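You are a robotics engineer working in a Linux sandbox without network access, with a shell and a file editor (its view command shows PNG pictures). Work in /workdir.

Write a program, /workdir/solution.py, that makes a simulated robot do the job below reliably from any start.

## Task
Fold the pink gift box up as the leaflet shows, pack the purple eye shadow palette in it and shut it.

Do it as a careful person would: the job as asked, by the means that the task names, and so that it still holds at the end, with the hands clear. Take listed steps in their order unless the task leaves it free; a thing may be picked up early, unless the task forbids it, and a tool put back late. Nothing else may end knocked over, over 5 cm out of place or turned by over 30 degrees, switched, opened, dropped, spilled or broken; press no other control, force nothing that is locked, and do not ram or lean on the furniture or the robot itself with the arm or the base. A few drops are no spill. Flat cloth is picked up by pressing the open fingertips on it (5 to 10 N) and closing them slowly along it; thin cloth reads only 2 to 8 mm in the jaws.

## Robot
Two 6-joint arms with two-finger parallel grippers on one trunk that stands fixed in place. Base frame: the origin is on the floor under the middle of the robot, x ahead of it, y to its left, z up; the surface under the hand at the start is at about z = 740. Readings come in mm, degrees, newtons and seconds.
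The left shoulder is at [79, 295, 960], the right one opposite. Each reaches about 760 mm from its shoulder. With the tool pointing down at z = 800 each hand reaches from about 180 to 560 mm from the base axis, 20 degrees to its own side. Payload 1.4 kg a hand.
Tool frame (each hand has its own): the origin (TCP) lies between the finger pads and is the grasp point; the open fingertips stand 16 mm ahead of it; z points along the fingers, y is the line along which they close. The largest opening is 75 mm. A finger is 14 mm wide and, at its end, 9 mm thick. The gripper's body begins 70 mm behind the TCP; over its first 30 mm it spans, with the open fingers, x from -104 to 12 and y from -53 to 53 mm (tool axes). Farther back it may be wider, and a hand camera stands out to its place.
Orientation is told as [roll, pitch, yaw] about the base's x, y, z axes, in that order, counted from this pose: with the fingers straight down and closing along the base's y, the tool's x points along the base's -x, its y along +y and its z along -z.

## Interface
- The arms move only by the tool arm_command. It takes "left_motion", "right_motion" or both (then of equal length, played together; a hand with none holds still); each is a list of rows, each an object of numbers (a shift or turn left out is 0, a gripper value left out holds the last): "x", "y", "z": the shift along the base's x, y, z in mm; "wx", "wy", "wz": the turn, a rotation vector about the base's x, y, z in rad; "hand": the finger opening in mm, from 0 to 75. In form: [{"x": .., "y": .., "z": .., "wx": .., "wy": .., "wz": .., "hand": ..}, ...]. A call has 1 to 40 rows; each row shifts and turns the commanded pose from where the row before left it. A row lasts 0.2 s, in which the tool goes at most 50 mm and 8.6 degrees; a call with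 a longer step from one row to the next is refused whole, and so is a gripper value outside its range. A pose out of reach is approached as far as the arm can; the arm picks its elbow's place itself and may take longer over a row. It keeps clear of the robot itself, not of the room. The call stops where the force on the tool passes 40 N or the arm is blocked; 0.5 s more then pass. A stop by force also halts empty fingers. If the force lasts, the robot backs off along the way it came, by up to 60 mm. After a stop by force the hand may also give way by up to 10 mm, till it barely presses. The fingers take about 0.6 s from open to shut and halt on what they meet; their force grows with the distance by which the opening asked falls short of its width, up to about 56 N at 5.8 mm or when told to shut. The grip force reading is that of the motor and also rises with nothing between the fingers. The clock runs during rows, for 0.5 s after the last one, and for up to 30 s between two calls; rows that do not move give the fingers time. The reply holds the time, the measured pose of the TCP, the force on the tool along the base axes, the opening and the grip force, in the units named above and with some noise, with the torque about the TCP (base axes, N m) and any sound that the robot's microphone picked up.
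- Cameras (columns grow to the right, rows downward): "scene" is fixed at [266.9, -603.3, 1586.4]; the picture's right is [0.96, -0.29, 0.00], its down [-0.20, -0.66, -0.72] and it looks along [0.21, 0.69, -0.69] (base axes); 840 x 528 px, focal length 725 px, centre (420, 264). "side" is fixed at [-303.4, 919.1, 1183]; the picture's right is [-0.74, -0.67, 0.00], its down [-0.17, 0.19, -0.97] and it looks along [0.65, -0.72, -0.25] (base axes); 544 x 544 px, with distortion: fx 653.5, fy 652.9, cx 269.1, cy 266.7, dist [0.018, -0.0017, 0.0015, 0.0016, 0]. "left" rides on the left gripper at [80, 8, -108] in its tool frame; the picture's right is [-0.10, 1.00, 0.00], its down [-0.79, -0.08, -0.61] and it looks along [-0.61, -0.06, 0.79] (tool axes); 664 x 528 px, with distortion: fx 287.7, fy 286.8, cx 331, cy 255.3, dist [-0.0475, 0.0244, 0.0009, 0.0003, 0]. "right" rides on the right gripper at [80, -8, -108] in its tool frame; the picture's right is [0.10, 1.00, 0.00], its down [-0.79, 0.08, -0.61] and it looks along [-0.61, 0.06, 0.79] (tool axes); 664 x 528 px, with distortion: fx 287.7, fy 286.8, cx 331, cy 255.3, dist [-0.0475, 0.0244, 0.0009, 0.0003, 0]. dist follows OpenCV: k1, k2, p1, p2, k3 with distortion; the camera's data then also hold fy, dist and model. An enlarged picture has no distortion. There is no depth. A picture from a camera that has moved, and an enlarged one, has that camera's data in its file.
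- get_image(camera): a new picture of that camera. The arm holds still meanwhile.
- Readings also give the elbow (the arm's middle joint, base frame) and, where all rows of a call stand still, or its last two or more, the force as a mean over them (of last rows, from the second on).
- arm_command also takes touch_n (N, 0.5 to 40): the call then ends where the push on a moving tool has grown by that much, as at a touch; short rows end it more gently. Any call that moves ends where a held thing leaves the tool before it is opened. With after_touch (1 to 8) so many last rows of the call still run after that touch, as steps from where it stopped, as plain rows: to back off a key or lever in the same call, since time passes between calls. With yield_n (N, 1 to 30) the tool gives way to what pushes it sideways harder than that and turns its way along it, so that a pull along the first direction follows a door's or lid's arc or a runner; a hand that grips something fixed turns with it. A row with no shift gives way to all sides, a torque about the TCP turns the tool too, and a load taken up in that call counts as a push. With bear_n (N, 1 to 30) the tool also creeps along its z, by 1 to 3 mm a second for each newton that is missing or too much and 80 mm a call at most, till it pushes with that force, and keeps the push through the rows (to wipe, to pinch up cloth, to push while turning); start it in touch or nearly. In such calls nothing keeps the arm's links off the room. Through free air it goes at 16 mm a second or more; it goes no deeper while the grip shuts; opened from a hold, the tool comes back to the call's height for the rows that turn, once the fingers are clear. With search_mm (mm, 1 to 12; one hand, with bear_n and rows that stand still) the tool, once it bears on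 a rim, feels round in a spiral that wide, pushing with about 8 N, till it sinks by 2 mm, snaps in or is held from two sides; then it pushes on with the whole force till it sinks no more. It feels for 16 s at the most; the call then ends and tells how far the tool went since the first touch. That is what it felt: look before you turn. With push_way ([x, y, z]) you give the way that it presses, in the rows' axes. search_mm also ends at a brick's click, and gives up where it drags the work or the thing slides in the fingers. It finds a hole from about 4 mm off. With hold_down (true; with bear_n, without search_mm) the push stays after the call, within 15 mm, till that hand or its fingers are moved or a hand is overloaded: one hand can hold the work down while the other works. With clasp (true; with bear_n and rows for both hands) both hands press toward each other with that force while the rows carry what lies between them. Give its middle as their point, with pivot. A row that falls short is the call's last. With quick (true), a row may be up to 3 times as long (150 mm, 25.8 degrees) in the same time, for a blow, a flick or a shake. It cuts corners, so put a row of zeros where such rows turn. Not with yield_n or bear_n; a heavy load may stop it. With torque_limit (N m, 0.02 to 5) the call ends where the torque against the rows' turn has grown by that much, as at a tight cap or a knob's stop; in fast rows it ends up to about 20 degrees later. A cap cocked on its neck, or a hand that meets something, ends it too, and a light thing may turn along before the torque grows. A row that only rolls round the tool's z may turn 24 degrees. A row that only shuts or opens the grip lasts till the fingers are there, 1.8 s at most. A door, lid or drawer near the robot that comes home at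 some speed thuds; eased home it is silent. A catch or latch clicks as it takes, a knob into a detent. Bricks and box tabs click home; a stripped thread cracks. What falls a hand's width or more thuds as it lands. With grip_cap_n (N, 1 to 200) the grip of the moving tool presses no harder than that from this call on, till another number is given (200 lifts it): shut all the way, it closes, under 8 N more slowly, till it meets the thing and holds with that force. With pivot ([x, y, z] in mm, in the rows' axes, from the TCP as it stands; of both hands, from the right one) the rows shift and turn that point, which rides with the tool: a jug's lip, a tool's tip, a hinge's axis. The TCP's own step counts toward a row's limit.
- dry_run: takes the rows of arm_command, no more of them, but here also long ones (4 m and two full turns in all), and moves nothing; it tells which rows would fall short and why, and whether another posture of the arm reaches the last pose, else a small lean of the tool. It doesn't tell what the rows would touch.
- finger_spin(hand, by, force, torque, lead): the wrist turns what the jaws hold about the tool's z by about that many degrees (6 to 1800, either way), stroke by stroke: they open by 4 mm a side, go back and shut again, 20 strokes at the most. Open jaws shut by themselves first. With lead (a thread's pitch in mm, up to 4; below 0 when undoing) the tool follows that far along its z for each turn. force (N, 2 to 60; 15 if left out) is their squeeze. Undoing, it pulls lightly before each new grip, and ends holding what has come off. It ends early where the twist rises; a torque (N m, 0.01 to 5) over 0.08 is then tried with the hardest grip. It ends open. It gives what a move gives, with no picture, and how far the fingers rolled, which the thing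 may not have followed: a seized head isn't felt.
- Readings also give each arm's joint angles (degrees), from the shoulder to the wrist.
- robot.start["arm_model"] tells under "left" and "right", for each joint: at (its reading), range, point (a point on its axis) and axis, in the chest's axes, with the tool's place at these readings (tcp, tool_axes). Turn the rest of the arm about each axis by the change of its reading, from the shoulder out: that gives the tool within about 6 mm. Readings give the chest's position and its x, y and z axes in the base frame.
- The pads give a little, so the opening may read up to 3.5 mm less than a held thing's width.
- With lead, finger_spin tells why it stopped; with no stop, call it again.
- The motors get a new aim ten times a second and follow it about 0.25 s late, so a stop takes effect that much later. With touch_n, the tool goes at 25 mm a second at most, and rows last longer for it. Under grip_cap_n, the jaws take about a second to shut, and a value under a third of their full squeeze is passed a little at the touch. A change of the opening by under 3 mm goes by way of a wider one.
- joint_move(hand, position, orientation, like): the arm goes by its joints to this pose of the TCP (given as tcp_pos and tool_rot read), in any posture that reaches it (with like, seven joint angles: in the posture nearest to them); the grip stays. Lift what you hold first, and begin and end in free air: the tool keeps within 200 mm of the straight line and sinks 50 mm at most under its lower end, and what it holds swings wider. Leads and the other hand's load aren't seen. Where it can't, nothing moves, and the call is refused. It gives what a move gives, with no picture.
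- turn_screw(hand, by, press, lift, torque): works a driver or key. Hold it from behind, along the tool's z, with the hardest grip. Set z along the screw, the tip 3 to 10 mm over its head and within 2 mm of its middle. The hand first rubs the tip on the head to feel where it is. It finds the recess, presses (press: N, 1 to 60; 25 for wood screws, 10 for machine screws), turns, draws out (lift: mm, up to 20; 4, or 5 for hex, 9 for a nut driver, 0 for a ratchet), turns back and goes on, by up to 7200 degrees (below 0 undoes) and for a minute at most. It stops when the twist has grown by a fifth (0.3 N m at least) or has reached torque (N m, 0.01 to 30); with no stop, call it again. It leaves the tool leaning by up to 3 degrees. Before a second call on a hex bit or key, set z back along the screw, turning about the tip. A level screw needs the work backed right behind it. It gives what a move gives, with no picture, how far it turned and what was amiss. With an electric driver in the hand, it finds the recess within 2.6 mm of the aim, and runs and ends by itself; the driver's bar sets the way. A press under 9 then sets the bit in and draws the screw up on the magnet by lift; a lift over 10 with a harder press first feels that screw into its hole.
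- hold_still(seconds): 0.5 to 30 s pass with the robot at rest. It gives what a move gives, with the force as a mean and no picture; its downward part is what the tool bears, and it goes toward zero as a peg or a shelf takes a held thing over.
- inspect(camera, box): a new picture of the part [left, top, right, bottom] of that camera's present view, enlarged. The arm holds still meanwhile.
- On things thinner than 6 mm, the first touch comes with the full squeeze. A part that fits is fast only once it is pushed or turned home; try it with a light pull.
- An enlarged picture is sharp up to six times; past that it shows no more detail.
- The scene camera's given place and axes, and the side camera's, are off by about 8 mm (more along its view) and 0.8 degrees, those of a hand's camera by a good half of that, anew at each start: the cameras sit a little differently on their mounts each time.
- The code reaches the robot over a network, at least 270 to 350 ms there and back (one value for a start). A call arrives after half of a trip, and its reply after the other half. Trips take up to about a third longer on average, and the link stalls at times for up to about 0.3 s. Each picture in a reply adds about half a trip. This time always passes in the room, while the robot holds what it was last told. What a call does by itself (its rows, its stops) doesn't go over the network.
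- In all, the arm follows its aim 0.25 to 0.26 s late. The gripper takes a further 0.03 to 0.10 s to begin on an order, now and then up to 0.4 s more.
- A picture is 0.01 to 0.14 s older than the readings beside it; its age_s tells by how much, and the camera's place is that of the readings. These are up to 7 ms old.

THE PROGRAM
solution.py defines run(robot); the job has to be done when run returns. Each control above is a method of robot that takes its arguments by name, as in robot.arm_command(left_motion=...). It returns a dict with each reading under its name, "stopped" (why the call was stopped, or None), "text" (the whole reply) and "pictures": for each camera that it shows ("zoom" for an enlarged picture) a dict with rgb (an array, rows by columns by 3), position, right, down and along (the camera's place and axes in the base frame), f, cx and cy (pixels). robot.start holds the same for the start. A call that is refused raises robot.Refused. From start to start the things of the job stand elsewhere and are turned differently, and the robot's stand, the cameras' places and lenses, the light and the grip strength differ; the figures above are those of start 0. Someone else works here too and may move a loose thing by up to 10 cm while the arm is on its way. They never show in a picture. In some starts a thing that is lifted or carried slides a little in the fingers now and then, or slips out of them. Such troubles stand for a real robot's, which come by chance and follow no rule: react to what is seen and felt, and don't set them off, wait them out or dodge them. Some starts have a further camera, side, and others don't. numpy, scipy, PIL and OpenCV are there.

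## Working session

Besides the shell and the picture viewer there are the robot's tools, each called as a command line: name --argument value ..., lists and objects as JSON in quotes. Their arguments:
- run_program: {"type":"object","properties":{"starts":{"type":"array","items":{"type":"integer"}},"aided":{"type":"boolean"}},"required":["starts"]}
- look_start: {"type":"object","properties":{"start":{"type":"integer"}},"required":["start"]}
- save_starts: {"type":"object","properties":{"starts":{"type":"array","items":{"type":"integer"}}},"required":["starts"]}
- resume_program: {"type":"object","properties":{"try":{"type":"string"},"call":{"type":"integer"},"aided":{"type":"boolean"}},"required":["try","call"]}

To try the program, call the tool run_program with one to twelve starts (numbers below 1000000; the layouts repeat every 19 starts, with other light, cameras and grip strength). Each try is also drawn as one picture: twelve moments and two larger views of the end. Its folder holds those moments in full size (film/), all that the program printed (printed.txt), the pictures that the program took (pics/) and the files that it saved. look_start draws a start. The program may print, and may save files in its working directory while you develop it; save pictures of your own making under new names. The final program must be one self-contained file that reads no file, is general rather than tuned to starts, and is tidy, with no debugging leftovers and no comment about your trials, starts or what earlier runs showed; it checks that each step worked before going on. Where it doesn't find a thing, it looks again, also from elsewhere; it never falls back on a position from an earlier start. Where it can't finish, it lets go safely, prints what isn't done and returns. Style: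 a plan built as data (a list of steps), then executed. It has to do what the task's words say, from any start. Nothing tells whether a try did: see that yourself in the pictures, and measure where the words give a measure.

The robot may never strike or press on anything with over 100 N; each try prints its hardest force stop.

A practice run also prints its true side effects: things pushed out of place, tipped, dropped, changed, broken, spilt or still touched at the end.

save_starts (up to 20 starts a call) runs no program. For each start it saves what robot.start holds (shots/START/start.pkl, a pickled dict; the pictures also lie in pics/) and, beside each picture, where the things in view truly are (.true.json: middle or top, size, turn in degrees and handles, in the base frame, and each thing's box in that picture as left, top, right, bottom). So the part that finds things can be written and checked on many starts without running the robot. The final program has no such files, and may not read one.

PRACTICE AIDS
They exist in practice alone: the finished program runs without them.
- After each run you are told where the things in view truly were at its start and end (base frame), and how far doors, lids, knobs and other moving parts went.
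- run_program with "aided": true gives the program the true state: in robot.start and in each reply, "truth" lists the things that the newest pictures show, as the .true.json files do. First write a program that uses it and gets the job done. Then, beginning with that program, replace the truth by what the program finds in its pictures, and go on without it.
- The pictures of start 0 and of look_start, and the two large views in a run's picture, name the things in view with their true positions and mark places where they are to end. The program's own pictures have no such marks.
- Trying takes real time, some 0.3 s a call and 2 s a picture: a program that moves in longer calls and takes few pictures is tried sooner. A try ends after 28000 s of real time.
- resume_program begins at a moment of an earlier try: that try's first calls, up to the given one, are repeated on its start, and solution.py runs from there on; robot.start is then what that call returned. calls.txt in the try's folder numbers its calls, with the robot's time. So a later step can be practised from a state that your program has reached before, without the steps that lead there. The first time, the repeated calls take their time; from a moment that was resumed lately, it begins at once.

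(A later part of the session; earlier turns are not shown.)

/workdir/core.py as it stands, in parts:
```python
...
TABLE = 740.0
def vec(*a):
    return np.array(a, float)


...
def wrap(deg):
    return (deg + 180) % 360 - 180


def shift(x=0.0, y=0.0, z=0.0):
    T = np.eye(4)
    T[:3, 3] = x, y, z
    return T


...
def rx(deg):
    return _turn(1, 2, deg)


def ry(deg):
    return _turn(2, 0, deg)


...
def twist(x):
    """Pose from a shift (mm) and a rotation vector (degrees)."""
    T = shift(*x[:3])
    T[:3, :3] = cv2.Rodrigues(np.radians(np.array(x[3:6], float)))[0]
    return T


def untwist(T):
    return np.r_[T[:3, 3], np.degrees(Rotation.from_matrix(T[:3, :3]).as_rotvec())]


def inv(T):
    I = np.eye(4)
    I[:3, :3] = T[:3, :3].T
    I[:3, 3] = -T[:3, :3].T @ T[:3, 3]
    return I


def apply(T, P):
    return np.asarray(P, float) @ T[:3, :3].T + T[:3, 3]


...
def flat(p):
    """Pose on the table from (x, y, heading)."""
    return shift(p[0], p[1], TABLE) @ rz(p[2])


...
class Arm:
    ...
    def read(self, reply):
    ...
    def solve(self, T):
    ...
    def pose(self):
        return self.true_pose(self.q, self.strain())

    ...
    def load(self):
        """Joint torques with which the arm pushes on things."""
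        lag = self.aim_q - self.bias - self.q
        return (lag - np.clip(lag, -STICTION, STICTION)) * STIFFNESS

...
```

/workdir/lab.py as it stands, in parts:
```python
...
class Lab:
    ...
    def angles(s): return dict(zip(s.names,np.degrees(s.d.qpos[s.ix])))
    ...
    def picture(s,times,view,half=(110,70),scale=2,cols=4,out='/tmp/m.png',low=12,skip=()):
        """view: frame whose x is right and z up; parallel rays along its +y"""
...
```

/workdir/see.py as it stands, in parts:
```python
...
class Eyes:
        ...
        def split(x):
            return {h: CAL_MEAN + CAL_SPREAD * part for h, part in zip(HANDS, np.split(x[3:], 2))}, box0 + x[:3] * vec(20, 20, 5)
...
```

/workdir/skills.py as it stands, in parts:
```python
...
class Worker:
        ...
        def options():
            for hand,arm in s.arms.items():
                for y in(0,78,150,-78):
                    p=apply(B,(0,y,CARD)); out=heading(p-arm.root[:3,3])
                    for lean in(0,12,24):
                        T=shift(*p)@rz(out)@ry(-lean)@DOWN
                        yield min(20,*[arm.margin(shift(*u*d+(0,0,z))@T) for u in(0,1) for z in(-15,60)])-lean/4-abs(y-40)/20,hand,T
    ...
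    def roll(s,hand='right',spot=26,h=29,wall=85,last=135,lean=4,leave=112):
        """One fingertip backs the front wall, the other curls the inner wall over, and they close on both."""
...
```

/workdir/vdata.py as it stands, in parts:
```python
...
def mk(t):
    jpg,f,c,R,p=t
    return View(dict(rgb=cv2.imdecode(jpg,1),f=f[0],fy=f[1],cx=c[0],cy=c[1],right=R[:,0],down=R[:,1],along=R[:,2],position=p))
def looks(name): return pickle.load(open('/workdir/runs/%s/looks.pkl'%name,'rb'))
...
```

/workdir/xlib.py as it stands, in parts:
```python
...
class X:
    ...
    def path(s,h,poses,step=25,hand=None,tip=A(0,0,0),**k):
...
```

```bash
cd /workdir; for s in 19 20 22 24 25 26 27 34; do echo == $s; sed -n '1,/measure the arms/p' runs/046_start$s/say.txt | cut -c1-90 | tr '\n' ';'; grep ' cal ' runs/046_start$s/say.txt | cut -c1-60; done; cp vis.py old/vis_ctx10.py
cat > vis.py <<'EOF'
from core import *
from scipy.optimize import least_squares

CARD = 3.0
FACES = (0.7, 2.3)
MIDDLE = vec(0, 45, 0)
LIGHT = vec(-0.15, 0.18, 0.6)


def _panels():
    """Each panel of the blank: its parent, a point and the direction of its crease, and its outline."""
    def whole(*half):
        return list(half) + [(-x, y) for x, y in half[::-1]]
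    panels = {
        "base": (None, (0, 0), (1, 0), whole((76.5, -56.6), (76.5, 56.6))),
        "front": ("base", (0, -56.6), (-1, 0), whole((77.8, -99.7), (77.8, -60.5), (76.5, -56.6))),
        "top": ("front", (0, -99.7), (-1, 0), whole((74, -106.3), (74, -99.7))),
        "inner": ("top", (0, -106.3), (-1, 0), whole((70.7, -146.9), (74, -106.3))),
        "back": ("base", (0, 56.6), (1, 0), whole((76.5, 56.6), (76.5, 99.4))),
        "lid": ("back", (0, 99.4), (1, 0), whole((72.3, 99.4), (72.3, 202.5))),
        "flap": ("lid", (0, 202.5), (1, 0), whole((67, 202.5), (55.2, 236.7)))}
    for k, n in ((1, "R"), (-1, "L")):
        def mirror(*outline):
            return [(k * x, y) for x, y in outline][::k]
        panels["side" + n] = "base", (k * 76.5, 0), (0, -k), mirror((76.5, -53.2), (119.5, -53.2), (119.5, 53.2), (76.5, 53.2))
        panels["fear" + n] = "side" + n, (0, -53.2), (-1, 0), mirror((79.7, -108.8), (107.7, -108.8), (118, -89), (118, -53.2), (79.7, -53.2))
        panels["bear" + n] = "side" + n, (0, 53.2), (1, 0), mirror((79.7, 53.2), (118, 53.2), (118, 83), (107.3, 103.2), (79.7, 103.2))
        panels["wing" + n] = "lid", (k * 72, 0), (0, -k), mirror((72, 105.5), (78, 106.5), (86.3, 112.3), (97, 125), (107, 143.7), (107, 181.8), (72, 195))
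        panels["tab" + n] = "inner", (0, 0), (1, 0), mirror((26, -149.9), (58, -149.9), (59.5, -146.9), (24.5, -146.9))
    return panels


PANELS = _panels()
NAMES = list(PANELS)
HINGES = [n for n in NAMES[1:] if not n.startswith("tab")]
OUTLINES = [np.array(PANELS[n][3], float) for n in NAMES]
SLOTS = [np.array([(k * 24, -52), (k * 60.3, -52), (k * 60.3, -47.8), (k * 24, -47.8)]) for k in (1, -1)]
CORNERS = np.array([[(*outline[min(i, len(outline) - 1)], CARD / 2, 1) for i in range(7)] for outline in OUTLINES])
CENTRES = np.array([(*outline.mean(0), CARD / 2, 1) for outline in OUTLINES])


def frames(angles):
    """Pose of each panel in the box's frame."""
    F = {None: np.eye(4)}
    for name, (parent, point, axis, _) in PANELS.items():
        F[name], angle = F[parent], angles.get(name, 0)
        if angle:
            T = rx(angle * axis[0]) if axis[0] else ry(angle * axis[1])
            pivot = vec(*point, CARD / 2)
            T[:3, 3] = pivot - T[:3, :3] @ pivot
            F[name] = F[parent] @ T
    return np.array([F[n] for n in NAMES])


def _slab(outline):
    along = np.roll(outline, -1, 0) - outline
    out = np.c_[along[:, 1], -along[:, 0]] / np.linalg.norm(along, axis=1)[:, None]
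    return np.vstack([np.c_[out, 0 * out[:, 0]], (0, 0, 1), (0, 0, -1)]), np.r_[(out * outline).sum(1), FACES[1], -FACES[0]]


def _rim(step=5):
    """Points along all edges of the panels: panel, place and direction."""
    rows = []
    for i, outline in list(enumerate(OUTLINES)) + [(0, slot) for slot in SLOTS]:
        for a, b in zip(outline, np.roll(outline, -1, 0)):
            length = np.linalg.norm(b - a)
            n = max(1, round(length / step))
            rows += [(i, *(a + u * (b - a)), z, 1, *(b - a) / length, 0, 0) for u in (np.arange(n) + 0.5) / n for z in FACES]
    rows = np.array(rows)
    return rows[:, 0].astype(int), rows[:, 1:5], rows[:, 5:]


SLABS = list(map(_slab, OUTLINES))
RIM_PANEL, RIM, RIM_WAY = _rim()


def cast(F, rays):
    """Depth and number of the first panel on each ray; F holds the panels' poses in the camera's frame."""
    depth, panel = np.full(len(rays), np.inf), np.full(len(rays), -1)
    for i, (normals, offsets) in enumerate(SLABS):
        eye, ways = inv(F[i])[:3, 3], rays @ F[i, :3, :3]
        rate = normals @ ways.T + 1e-12
        t = (offsets - normals @ eye)[:, None] / rate
        enter, leave = np.where(rate < 0, t, -1e6).max(0), np.where(rate > 0, t, 1e6).min(0)
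        hit = (enter < leave) & (enter > 0) & (enter < depth)
        if i == 0:
            x, y = (eye[k] + ways[:, k] * np.array([enter, leave]) for k in (0, 1))
            hit &= ~((np.abs(np.abs(x) - 42.15) < 18.15) & (np.abs(y + 49.9) < 2.1)).all(0)
        depth[hit], panel[hit] = enter[hit], i
    return depth, panel


def sample(layer, uv):
    return cv2.remap(layer, *np.moveaxis(np.float32(uv), -1, 0), cv2.INTER_LINEAR)


class View:
    """A picture with its camera's pose and the layers that tell card, table and palette apart."""
    COARSE = 3

    def __init__(self, picture):
        self.f, self.c = vec(picture["f"], picture.get("fy", picture["f"])), vec(picture["cx"], picture["cy"])
        self.rgb = picture["rgb"]
        if "dist" in picture:
            K = np.array([(self.f[0], 0, self.c[0]), (0, self.f[1], self.c[1]), (0, 0, 1)])
            self.rgb = cv2.undistort(self.rgb, K, vec(*picture["dist"]))
        u, _, v = np.linalg.svd(np.array([picture["right"], picture["down"], picture["along"]], float).T)
        self.pose = shift(*picture["position"])
        self.pose[:3, :3] = u @ v
        smooth = cv2.GaussianBlur(np.float32(self.rgb), (0, 0), 0.7)
        red, green, blue = np.moveaxis(np.log(smooth + 6), -1, 0)
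        self.magenta, self.warmth, self.peak = red + blue - 2 * green, red - blue, smooth.max(2)
        self.light = (red + green + blue) / 3
        pink = np.clip((self.magenta - 0.14) / 0.2, -1, 1)
        sure = np.maximum(ramp(self.peak, 45, 70), ramp(self.magenta, 0.25, 0.35)) * ramp(self.warmth, 0.02, 0.1)
        self.pink = pink * np.where(pink > 0, sure, ramp(self.peak, 60, 85))
        h, w = np.array(pink.shape) // self.COARSE
        self.small_pink, small = (cv2.resize(layer[:h * self.COARSE, :w * self.COARSE], (w, h), interpolation=cv2.INTER_AREA)
                                  for layer in (self.pink, self.light))
        self.steps = [np.clip(step / 0.25, -1, 1) for step in (small[2:] - small[:-2], small[:, 2:] - small[:, :-2])]

    def project(self, P):
        return self.c + self.f * P[..., :2] / np.maximum(P[..., 2:3], 1)

    def rays(self, uv):
        return np.c_[(uv - self.c) / self.f, np.ones(len(uv))]

    def shades(self, F):
        """How light each panel's visible face should be; F holds their poses in the camera's frame."""
        normals = F[:, :3, 2] * -np.sign((F[:, :3, 2] * F[:, :3, 3]).sum(1))[:, None]
        return normals @ self.pose[:3, :3].T @ LIGHT

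    def likeness(self, panels):
        """How well a coarse drawing of panels that stand so agrees with the picture."""
        F = inv(self.pose) @ panels
        uv = (self.project(CORNERS @ F.transpose(0, 2, 1)) + 0.5) / self.COARSE - 0.5
        low = np.clip(uv.min((0, 1)) - 2, 0, np.array(self.small_pink.shape[::-1]) - 4).astype(int)
        high = np.clip(uv.max((0, 1)) + 3, low + 4, self.small_pink.shape[::-1]).astype(int)
        corners, shades = np.int32((uv - low) * 16), self.shades(F) + 2
        lying = (panels[:, 2] * CENTRES).sum(1) < TABLE + 4
        distance = np.linalg.norm((F[:, :3] @ CENTRES[:, :, None])[..., 0], axis=1)
        drawing = np.zeros((high - low)[::-1], np.float32)
        for i in np.argsort(-distance - 1000 * lying):
            cv2.fillConvexPoly(drawing, corners[i], float(shades[i]), shift=4)
        part = np.s_[low[1]:high[1], low[0]:high[0]]
        score = self.small_pink[part][drawing > 0].sum()
        for steps, a, b in zip(self.steps, (drawing[2:], drawing[:, 2:]), (drawing[:-2], drawing[:, :-2])):
            step = a - b
            y, x = np.nonzero((np.abs(step) > 0.15) & (a * b > 0))
            step = np.clip(step[y, x] / 0.35, -1, 1)
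            score += (np.maximum(steps[y + low[1], x + low[0]] * step, 0) - 0.25 * np.abs(step)).sum()
        return float(score)

    def edges(self, F, reach, inner=True):
        """Finds the panels' visible edges in the picture: rim points, their normals and how far out along these they lie."""
        P = np.einsum("nij,nj->ni", F[RIM_PANEL], RIM)
        uv = self.project(P)
        k = np.nonzero((P[:, 2] > 15) & (uv > 4).all(1) & (uv < np.array(self.pink.shape[::-1]) - 5).all(1))[0]
        if not len(k):
            return k, uv[k], P[k, 2]
        uv, depth = uv[k], P[k, 2]
        along = self.project(P[k] + 0.1 * np.einsum("nij,nj->ni", F[RIM_PANEL[k]], RIM_WAY[k])) - uv
        normal = along[:, ::-1] * (1, -1) / (np.linalg.norm(along, axis=1)[:, None] + 1e-9)
        probes = uv + vec(-3, -0.15, 0.15, 3)[:, None, None] * normal
        far, hit = (a.reshape(4, -1) for a in cast(F, self.rays(probes.reshape(-1, 2))))
        shade = self.shades(F)[hit]
        outline = ((hit[0] < 0) == (hit[1] < 0)) & ((hit[2] < 0) == (hit[3] < 0)) & ((hit[1] < 0) != (hit[2] < 0))
        border = inner & (hit >= 0).all(0) & (np.abs(far[1:3].min(0) - depth) < 1.5) & (hit[1] != hit[2]) & (np.abs(shade[0] - shade[3]) > 0.2)
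        normal[np.where(outline, hit[0] < 0, shade[0] < shade[3])] *= -1
        keep = outline | border
        k, uv, normal, outline = k[keep], uv[keep], normal[keep], outline[keep, None]
        if not len(k):
            return k, uv, depth[keep]
        out = np.arange(-reach - 3, reach + 3.1, 0.5)
        line = uv[:, None] + out[:, None] * normal[:, None]
        pink = sample(self.pink, line)
        profile = np.where(outline, pink, sample(self.light, line))
        before, after, first, second = (np.lib.stride_tricks.sliding_window_view(a, 6, 1).mean(2)[:, part]
                                        for a in (profile, pink) for part in (np.s_[:-7], np.s_[7:]))
        clear = np.where(outline, (before > 0.35) & (after < -0.35), (before - after > 0.12) & (first > 0) & (second > 0))
        merit = np.where(clear, (before - after) * np.where(outline, 1, 3) - 0.3 * np.abs(out[6:-6]) / reach, -9)
        best = merit.argmax(1) + 6
        near = np.take_along_axis(profile, best[:, None] + np.arange(-5, 6), 1)
        high, low = near[:, :3].max(1)[:, None], near[:, -3:].min(1)[:, None]
        offset = out[best] - 2.75 + 0.5 * np.clip((near - low) / (high - low + 1e-6), 0, 1).sum(1)
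        found = clear.any(1)
        return k[found], normal[found], ((uv * normal).sum(1) + offset)[found]


def fit(views, model, spread, reaches, inner=True, start=None):
    """Fits the panels' edges to the pictures; model(x) gives the panels' poses in each camera's frame.

    Returns x, its covariance and what each edge point misses, in pixels."""
    x = np.zeros(len(spread)) if start is None else start
    for reach in reaches:
        found = [view.edges(F, reach, inner) for view, F in zip(views, model(x))]
        def misses(x):
            return np.concatenate([(view.project(np.einsum("nij,nj->ni", F[RIM_PANEL[k]], RIM[k])) * normal).sum(1) - offset
                                   for view, F, (k, normal, offset) in zip(views, model(x), found)])
        miss = misses(x)
        J = np.array([misses(x + step) - miss for step in np.diag(spread) / 100]).T * 100
        for i in range(4):
            scale = max(0.8, reach / (2 + 2 * i))
            weight = 1 / (1 + (miss / scale) ** 2) / max(1.5, scale) ** 2
            H = J.T @ (J * weight[:, None]) + np.eye(len(x))
            x = x - spread * np.linalg.solve(H, J.T @ (weight * miss) + x / spread)
            miss = misses(x)
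    return x, np.linalg.inv(H) * np.outer(spread, spread), miss
EOF
python3 - <<'EOF'
p='/workdir/core.py'; s=open(p).read()
s=s.replace('''def shift(x=0.0''','''def ramp(value, low, high):
    return np.clip((value - low) / (high - low), 0, 1)


def shift(x=0.0''',1)
open(p,'w').write(s)
EOF
```

```text
== 19
0 step find the blank;3 step slide the blank to the middle;   8 press [ 0. 80. -2.] tilt 0 F [-0. -0. -9.] w 0.1 g 44 ;   9 dragged [ 28. 193.   1.] tilt -1 F [  1.   3. -10.] w 0.1 g 44 ;13 step slide the blank to the middle;   18 press [-2. 77. -0.] tilt -0 F [  0.  -0. -10.] w 0.0 g 42 ;   19 dragged [  5. 115.   1.] tilt -1 F [ 1.  3. -9.] w 0.0 g 42 ;23 step measure the arms;77 cal 24 2.7 [400.9 164.9 116. ] [0.6 0.4 0.1 0.6 0.9 0.4] 
== 20
0 step find the blank;4 step slide the blank to the middle;   9 press [-3. 77. -3.] tilt -0 F [ 0.  0. -8.] w 0.0 g 39 ;   10 dragged [-98.  84.   0.] tilt 2 F [ -4.   0. -10.] w 0.0 g 38 ;15 step slide the blank to the middle;   20 press [ 1. 77. -1.] tilt -0 F [  0.   0. -10.] w 0.0 g 40 ;   21 dragged [-30.  79.   0.] tilt 1 F [-4.  1. -9.] w 0.0 g 40 ;26 step measure the arms;80 cal 23 3.5 [376.4  89.3   2.8] [0.7 0.8 0.1 0.2 0.1 0. ] 
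== 22
0 step find the blank;3 step slide the blank to the middle;   8 press [-0. 77.  1.] tilt -0 F [ -0.   0. -10.] w 0.0 g 37 ;   9 dragged [64. 84. -0.] tilt -0 F [ 4.  0. -8.] w 0.0 g 37 ;13 step measure the arms;67 cal 24 3.2 [323.8 105.8 -34.6] [0.2 0.  0.2 0.2 0.1 0. ] 
== 24
0 step find the blank;3 step slide the blank to the middle;   8 press [-2. 79. -1.] tilt -0 F [ 0. -0. -9.] w 0.2 g 41 ;   9 dragged [ 62. 161.  -0.] tilt 1 F [ 2.  3. -9.] w 0.2 g 41 ;13 step measure the arms;67 cal 24 2.5 [375.4 122.1  40.2] [0.1 0.3 0.5 0.4 0.2 0.1] 
== 25
0 step find the blank;3 step slide the blank to the middle;   8 press [-1. 79. -0.] tilt -0 F [ 0. -0. -9.] w 0.0 g 39 ;   9 dragged [24. 22. -1.] tilt 0 F [ 1. -3. -8.] w 0.0 g 39 ;13 step measure the arms;67 cal 24 2.8 [343.7 120.8  -3.4] [0.1 0.1 0.  0.7 0.8 0.2] 
== 26
0 step find the blank;3 step slide the blank to the middle;   8 press [ 1. 76. -3.] tilt 0 F [-0.  0. -9.] w 0.0 g 38 ;   9 dragged [40. 12. -1.] tilt 1 F [ 2. -4. -8.] w 0.0 g 38 ;13 step measure the arms;67 cal 24 3.2 [311.8 174.1 -99.7] [0.3 0.1 0.3 0.3 0.2 0.1] 
== 27
0 step find the blank;4 step slide the blank to the middle;   9 press [ 0. -2. -0.] tilt -4 F [-0.  0. -9.] w 0.0 g 39 ;   NOTE 10 ["left hand out of reach, approached as far as the arm can: row 22 (row 22: the;   10 dragged [ 157. -155.    3.] tilt -4 F [0. 0. 0.] w 0.0 g 40 ;15 step slide the blank to the middle;   20 press [ 3. 78. -3.] tilt 0 F [ -0.   0. -10.] w 0.4 g 39 ;   21 dragged [33. 47. -1.] tilt 1 F [  2.  -2. -10.] w 0.4 g 39 ;26 step measure the arms;80 cal 24 2.7 [ 286.7  164.5 -106.2] [0.3 0.4 0.8 0.6 0.6 0.
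== 34
0 step find the blank;3 step slide the blank to the middle;   8 press [-1. 77.  0.] tilt -0 F [ 0.  0. -9.] w 0.0 g 46 ;   9 dragged [-38.  87.   1.] tilt 0 F [-4.  1. -9.] w 0.0 g 46 ;13 step measure the arms;67 cal 24 2.9 [413.  158.5  83.5] [0.4 0.4 0.1 0.4 0.4 0.1] 
```

```bash
cd /workdir; cat > track.py <<'EOF'
from vis import *

CELL, AREA = 4, (0, -400, 900, 600)
LEAST_ANGLE, MOST_ANGLE = -6, 112


def from_above(view, layer, z=TABLE + 2, cell=CELL, area=AREA):
    """A layer of a picture as it lies on a level plane."""
    x, y = np.meshgrid(np.arange(area[0], area[2], cell), np.arange(area[1], area[3], cell))
    P = apply(inv(view.pose), np.dstack([x, y, 0 * x + z]))
    return np.float32(sample(layer, view.project(P)) * (P[..., 2] > 20))


def search_table(views, angles, near=None, count=1):
    """The likeliest places anywhere on the table of the box folded so, each with a score up to 1."""
    n, found = 60, []
    plans = [np.pad(from_above(view, view.pink), n) for view in views]
    corners = (CORNERS @ frames(angles).transpose(0, 2, 1))[..., :3] - MIDDLE
    for yaw in range(0, 360, 5):
        P, score = apply(rz(yaw), corners), 0
        for view, plan in zip(views, plans):
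            eye = view.pose[:3, 3] - (*(view.pose[:2, 3] if near is None else near), TABLE + 2)
            seen = eye[:2] + (P[..., :2] - eye[:2]) * eye[2] / (eye[2] - P[..., 2:] + 2)
            shape = np.zeros((2 * n + 1, 2 * n + 1), np.uint8)
            for outline in np.int32((seen / CELL + n) * 16):
                cv2.fillConvexPoly(shape, outline, 1, shift=4)
            ring = cv2.dilate(shape, np.ones((7, 7))) - shape
            score = score + cv2.matchTemplate(plan, np.float32((shape - 0.7 * ring) / shape.sum()), cv2.TM_CCORR) / len(views)
        _, best, _, at = cv2.minMaxLoc(score)
        found.append((best, vec(*(vec(*at) * CELL + AREA[:2] - apply(rz(yaw), MIDDLE)[:2]), wrap(yaw))))
    peaks = [f for i, f in enumerate(found) if f[0] >= max(found[i - 1][0], found[(i + 1) % len(found)][0])]
    return sorted(peaks, key=lambda f: -f[0])[:count]


def slide(views, place, angles):
    """Moves the box over the table, in ever finer steps, while its drawing gets more like the pictures."""
    F = frames(angles)
    def likeness(place):
        return sum(view.likeness(flat(place) @ F) for view in views)
    best = likeness(place)
    for size in (12, 5, 2):
        for _ in range(12):
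            swing = np.radians(0.5) * apply(rz(place[2] + 90), MIDDLE)
            steps = size * np.array([(1, 0, 0), (0, 1, 0), (-swing[0], -swing[1], 0.5)])
            score, moved = max(((likeness(p), p) for p in np.r_[place + steps, place - steps]), key=lambda s: s[0])
            if score <= best:
                break
            best, place = score, moved
    return best, place


def curled(curl):
    """How the two creases of the top strip share the inner wall's turn."""
    top = np.interp(curl, (0, 20, 62, 125, 180), (0, 5, 53, 57, 88))
    return {"top": top, "inner": curl - top}


def swing(views, place, angles, expected, moved):
    """Tries the creases at other angles; those that were not worked on need strong evidence to change."""
    B, angles = flat(place), dict(angles)
    def choose(options):
        def merit(option):
            F = B @ frames({**angles, **option})
            doubt = sum(min(abs(a - expected.get(n, 0)), 12) * (0.1 if n in moved else 2.5) for n, a in option.items())
            return sum(view.likeness(F) for view in views) - doubt
        angles.update(max([{n: angles.get(n, 0) for n in options[0]}] + options, key=merit))
    if "front" in moved:
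        choose([{"front": a, **curled(c)} for a in range(0, 97, 6) for c in range(0, 181, 12)])
    if "back" in moved:
        choose([{"back": a, "lid": b} for a in range(0, 97, 6) for b in range(0, 97, 8)])
    for name in sorted(HINGES, key=lambda n: n not in moved):
        if name == "inner":
            choose([curled(c) for c in range(0, 185, 3)])
        elif name != "top":
            choose([{name: a} for a in range(LEAST_ANGLE, MOST_ANGLE, 3 if name in moved else 6)])
    return angles


def refine(views, place, angles, reaches=(7, 4, 3)):
    """Fits place and angles to the pictures' edges; also tells how many of the edges were found there."""
    eyes = [inv(view.pose) for view in views]
    def state(x):
        turned = {name: angles.get(name, 0) + d for name, d in zip(HINGES, x[3:])}
        turned["inner"] -= x[3 + HINGES.index("top")]
        return place + x[:3], turned
    def model(x):
        moved, turned = state(x)
        F = flat(moved) @ frames(turned)
        return [twist(np.r_[0, 0, 0, nod, 0]) @ eye @ F for eye, nod in zip(eyes, x[3 + len(HINGES):].reshape(-1, 2))]
    x, _, miss = fit(views, model, np.r_[4, 4, 2, [3] * len(HINGES), [0.05] * 2 * len(views)], reaches)
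    return (*state(x), (np.abs(miss) < 1.5).sum())


def agreement(views, place, angles):
    """The share of the pink in the pictures that the box covers, less the share of the box that is not pink."""
    F, both, either = flat(place) @ frames(angles), 0, 1
    for view in views:
        drawn = np.zeros(view.pink.shape, np.uint8)
        for outline in np.int32(view.project(CORNERS @ (inv(view.pose) @ F).transpose(0, 2, 1)) * 16):
            cv2.fillConvexPoly(drawn, outline, 1, shift=4)
        near = cv2.dilate(drawn, np.ones((61, 61)))
        both += ((view.pink > 0.5) & (drawn > 0)).sum()
        either += np.where(drawn, np.abs(view.pink) > 0.5, (view.pink > 0.5) & (near > 0)).sum()
    return both / either


def track(views, place, expected, moved):
    """Place and angles of the box, beginning from a guess."""
    angles = expected
    for _ in range(3):
        place = slide(views, place, angles)[1]
        before, angles = angles, swing(views, place, angles, expected, moved)
        if max(abs(angles[n] - before.get(n, 0)) for n in HINGES) < 10:
            break
    place, angles, count = refine(views, place, angles)
    return place, angles, agreement(views, place, angles), count


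def align(view, place):
    """The correction of a camera's pose that a picture of the flat blank asks for."""
    F = inv(view.pose) @ flat(place) @ frames({})
    x, cov, miss = fit([view], lambda x: [inv(twist(x)) @ F], vec(15, 15, 15, 4, 4, 4), (70, 40, 30, 15, 8, 4, 3), inner=False)
    good = len(miss) > 60 and np.mean(np.minimum(miss ** 2, 4)) < 0.5
    return (twist(x), cov) if good else None
EOF
cat > vdata.py <<'EOF'
"""recorded looks (development only)"""
from track import *
np.set_printoptions(suppress=True,precision=1,linewidth=170)
def mk(t):
    jpg,f,c,R,p=t
    return View(dict(rgb=cv2.imdecode(jpg,1),f=f[0],fy=f[1],cx=c[0],cy=c[1],right=R[:,0],down=R[:,1],along=R[:,2],position=p))
def looks(name): return pickle.load(open('/workdir/runs/%s/looks.pkl'%name,'rb'))
def sheet(ims,cols,w,out='/tmp/m.png'):
    ims=[cv2.resize(i,(w,round(w*.795)),interpolation=cv2.INTER_AREA) for i in ims]
    while len(ims)%cols: ims.append(ims[0]*0)
    cv2.imwrite(out,np.vstack([np.hstack(ims[i:i+cols]) for i in range(0,len(ims),cols)]))
def draw(v,place,angles,col=(0,255,0),im=None):
    im=np.ascontiguousarray(v.rgb[...,::-1]) if im is None else im
    F=inv(v.pose)@flat(place)@frames(angles); P=np.einsum('nij,nj->ni',F[RIM_PANEL],RIM); uv=v.project(P); d,_=cast(F,v.rays(uv))
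    for u in uv[d>P[:,2]-1]: cv2.circle(im,tuple(np.round(u).astype(int)),1,col,-1)
    return im
def fixes(L):
    out=[]
    for t in L[0]['views'][:2]:
        r=align(mk(t),L[0]['box']); out.append(r[0] if r else np.eye(4))
    return out
def views(l,fx):
    V=[mk(t) for t in l['views'][:2]]
    for v,f in zip(V,fx): v.pose=v.pose@f
    return V
EOF
cat > /tmp/t1.py <<'EOF'
import sys; sys.path.insert(0,'/workdir')
from vdata import *
cv2.setNumThreads(1)
def test(name,verbose=False):
    L=looks(name); fx=fixes(L); print(name,'fix',[untwist(f).round(2) for f in fx]); ang={}; prev=L[0]['box']; out=[]
    for l in L[1:]:
        V=views(l,fx); t0=time.process_time()
        place,ang,q,n=track(V,l['before'][0],ang,l['moved']); dt=time.process_time()-t0
        T=l['angles']; e={k:ang[k]-T.get(k,0) for k in HINGES if k in l['fresh'] and k not in('top','inner')}; e['curl']=ang['top']+ang['inner']-T['top']-T['inner']
        if T['front']>80 and T['top']+T['inner']>170: e.pop('fearL',0); e.pop('fearR',0)
        d=place-l['box']; d[2]=wrap(d[2]); out.append((l['call'],place,dict(ang),q,n,d,e,T,l['moved']))
        bad={k:'%.0f/%.0f'%(v+T.get(k,T['top']+T['inner']),T.get(k,T['top']+T['inner'])) for k,v in e.items() if abs(v)>4}
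        if verbose or bad or np.abs(d).max()>1.5: print(l['call'],'%.1fs'%dt,'q %.2f'%q,n,d,bad)
    pickle.dump(out,open('/tmp/tr_%s.pkl'%name,'wb'))
for n in sys.argv[2:]: test(n,sys.argv[1]=='v')
EOF
export OMP_NUM_THREADS=1 OPENBLAS_NUM_THREADS=1; time python3 /tmp/t1.py v 046_start20
```

```text
046_start20 fix [array([-0.7, -0.7,  0.7, -0.1, -0.2,  0. ]), array([-0.3,  1. , -1. ,  0.1, -0.1,  0.1])]
104 0.8s q 1.00 403 [-0.2 -0.6  0. ] {}
116 1.6s q 0.99 417 [0.4 0.  0.2] {}
126 1.7s q 0.99 386 [ 0.5 -0.3  0.2] {}
136 1.7s q 0.99 385 [-0.   0.3  0. ] {}
145 0.9s q 0.99 311 [-0.1  0.7  0.4] {}
155 1.3s q 0.99 277 [0.3 0.3 0.4] {}
165 1.5s q 0.98 313 [-0.4 -0.2  0.4] {}
175 1.5s q 0.99 314 [ 0.9 -0.3  0.3] {}
187 1.2s q 0.99 294 [ 0.5 -0.3  0. ] {}
200 2.0s q 0.99 307 [ 0.3  0.2 -0.1] {}
214 1.8s q 0.99 356 [-0.   0.1  0.2] {'bearL': '7/-1'}
226 0.9s q 1.00 525 [ 0.7 -0.5  0.1] {}
238 1.7s q 0.99 549 [ 0.1 -0.2  0.2] {}
252 1.8s q 1.00 605 [ 0.5  0.3 -0.6] {}
262 1.9s q 1.00 598 [ 0.5 -0.1 -0.4] {}
272 2.9s q 1.00 533 [-0.4 -1.4 -0.2] {'curl': '15/8'}
282 1.4s q 1.00 573 [-0.2 -1.1 -0. ] {}
292 1.6s q 1.00 522 [-0.2 -0.7 -0.3] {}
306 2.7s q 0.99 434 [ 1.3 -0.3 -0.2] {}
316 2.7s q 0.98 449 [-0.6 -1.1  0.1] {'front': '26/47', 'curl': '37/19'}
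329 2.7s q 0.98 480 [-0.3 -0.9 -0. ] {'curl': '69/64'}
352 3.0s q 0.99 499 [-0.1 -0.5 -0.1] {}
375 2.4s q 0.99 479 [-0.5  0.7  0.4] {'curl': '169/175'}
395 1.3s q 0.99 481 [ 0.1 -0.6  0.3] {'curl': '172/178'}
415 1.4s q 0.99 490 [ 0.7 -0.7 -0.6] {'curl': '170/176'}
435 1.5s q 0.99 488 [ 0.6 -0.6 -0.3] {'curl': '173/179'}
445 1.6s q 0.99 477 [ 0.3  0.1 -0.3] {'curl': '173/179'}
455 1.3s q 1.00 495 [-0.   0.2 -0.5] {'wingL': '77/73', 'curl': '173/179'}
465 1.4s q 0.99 476 [-0.  -0.9 -0.7] {'wingL': '104/96', 'curl': '173/179'}
475 0.7s q 0.99 470 [ 0.9 -0.   0. ] {'wingL': '104/96', 'curl': '173/179'}
485 1.6s q 0.99 444 [ 0.4  0.3 -0. ] {'wingL': '103/96', 'curl': '173/179'}
495 1.6s q 0.99 462 [-0.6  0.   0.1] {'wingR': '99/95', 'wingL': '103/96', 'curl': '173/179'}
505 1.6s q 0.99 456 [-0.2  0.3  0.1] {'wingR': '99/95', 'wingL': '104/96', 'curl': '172/179'}
515 1.8s q 0.99 490 [-0.2 -0.3  0.1] {'wingR': '99/95', 'wingL': '103/96', 'curl': '172/179'}
525 1.7s q 0.99 483 [ 0.1 -1.7  0.2] {'lid': '5/0', 'flap': '59/63', 'wingR': '99/95', 'bearL': '86/90', 'wingL': '103/96', 'curl': '171/179'}
537 2.9s q 0.98 460 [ 0.9 -1.5 -0.7] {'back': '6/22', 'lid': '20/0', 'flap': '50/57', 'wingL': '102/96', 'curl': '172/179'}
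548 2.6s q 0.99 355 [ 0.3 -3.1 -0.3] {'front': '94/89', 'wingR': '104/95', 'bearL': '86/90', 'wingL': '92/96', 'curl': '170/179'}
564 0.7s q 0.99 339 [-0.3 -0.7 -0.1] {'wingR': '104/95', 'wingL': '92/96', 'curl': '170/179'}
589 2.4s q 0.98 386 [ 0.8  0.9 -0.1] {'flap': '54/84', 'curl': '170/179'}
real	1m13.646s
user	1m12.701s
sys	0m0.209s
```

```bash
cd /workdir; cat > /tmp/t2.py <<'EOF'
import sys; sys.path.insert(0,'/workdir')
from vdata import *
def show(items,zoom=2):
    ims=[]
    for name,call in items:
        L=looks(name); fx=fixes(L); l=next(l for l in L if l['call']==call); V=views(l,fx)
        r=next(r for r in pickle.load(open('/tmp/tr_%s.pkl'%name,'rb')) if r[0]==call)
        print(call,[round(sum(v.likeness(flat(p)@frames(a)) for v in V)) for p,a in((r[1],r[2]),(l['box'],l['angles']),(r[1],l['angles']))],[refine(V,p,a)[2] for p,a in((r[1],r[2]),(r[1],l['angles']))])
        for v in V:
            F=inv(v.pose)@flat(l['box'])@frames(l['angles']); uv=v.project(CORNERS@F.transpose(0,2,1)).reshape(-1,2); c=(uv.min(0)+uv.max(0))/2; h=max((uv.max(0)-uv.min(0))*(.795,1))/2+10
            v.rgb=cv2.warpAffine(v.rgb,np.array([[1,0,-c[0]+h/.795],[0,1,-c[1]+h]])*262/h,(664,524),flags=cv2.INTER_CUBIC); v.f=v.f*262/h; v.c=(v.c-c+(h/.795,h))*262/h
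            v.rgb=np.uint8(255*(v.rgb/255.)**.7)
            ims.append(draw(v,r[1],r[2],(255,0,0),draw(v,l['box'],l['angles'])))
    sheet(ims,2 if len(ims)<5 else 4,664 if len(ims)<5 else 490)
if __name__=='__main__': show([(a.split(':')[0],int(a.split(':')[1])) for a in sys.argv[1:]])
EOF
python3 /tmp/t2.py 046_start20:316 046_start20:537
```

```text
316 [11621, 11534, 11622] [np.int64(455), np.int64(489)]
537 [9456, 9216, 9235] [np.int64(473), np.int64(482)]
```

View /tmp/m.png

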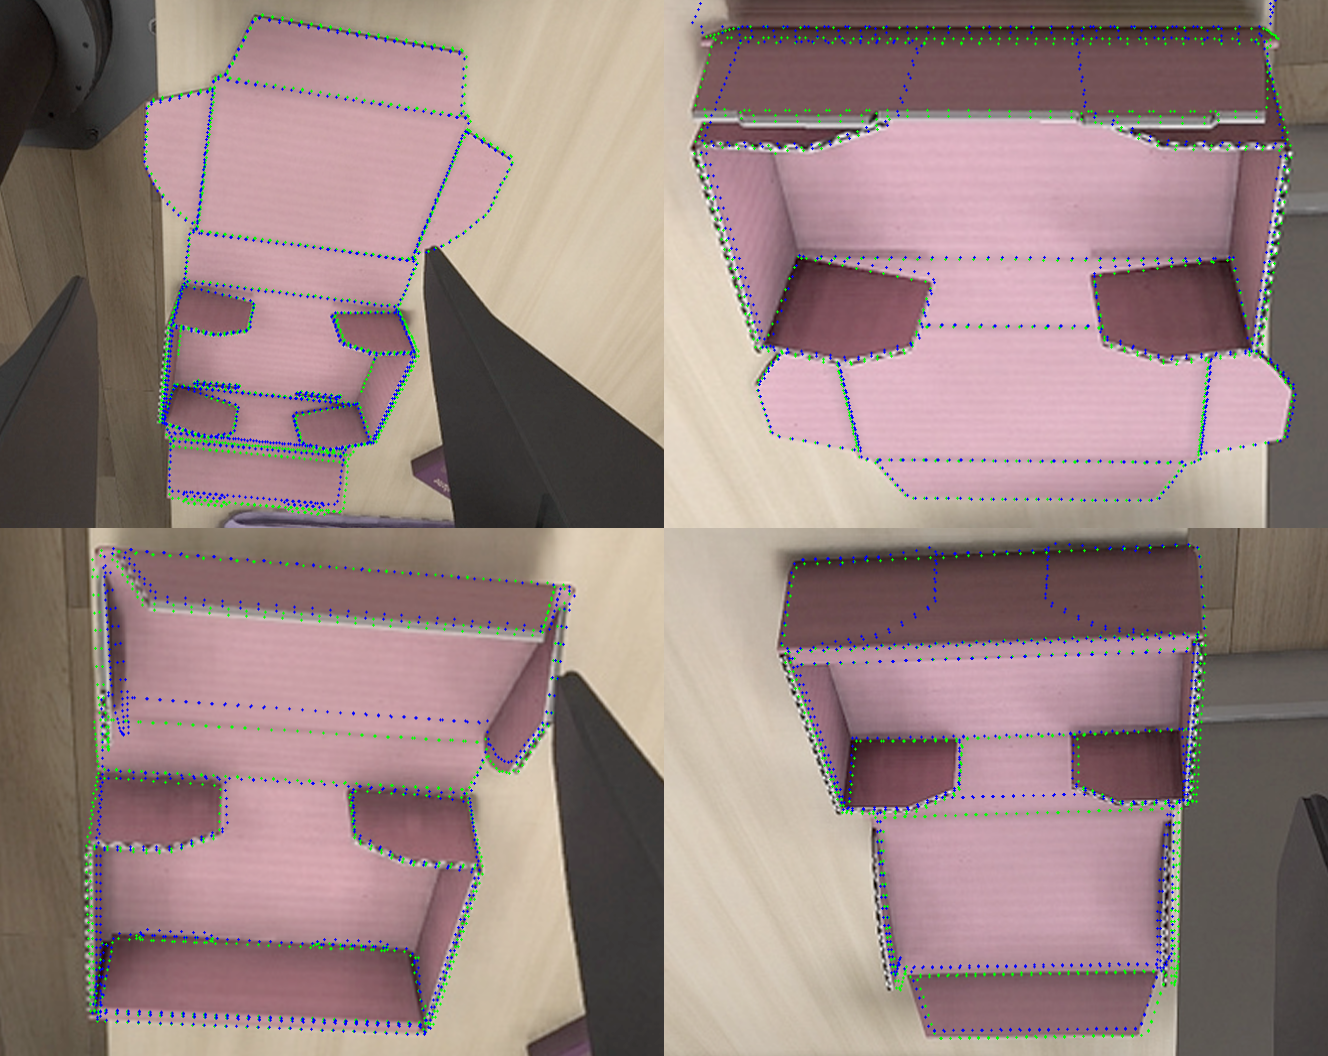

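```bash
cd /workdir; cat > /tmp/t3.py <<'EOF'
import sys; sys.path.insert(0,'/workdir')
from vdata import *
ims=[]
for name,call in(('046_start20',316),('046_start20',537),('046_start24',-1),('046_start22',-9)):
    L=looks(name); l=L[call] if call<0 else next(l for l in L if l['call']==call)
    for t in l['views'][:2]:
        v=mk(t); ims+=[np.ascontiguousarray(v.rgb[...,::-1]),cv2.applyColorMap(np.uint8(np.clip((v.magenta+.2)/.8*255,0,255)),cv2.COLORMAP_JET)]
sheet(ims,4,480)
EOF
python3 /tmp/t3.py
```

```text
(no output)
```

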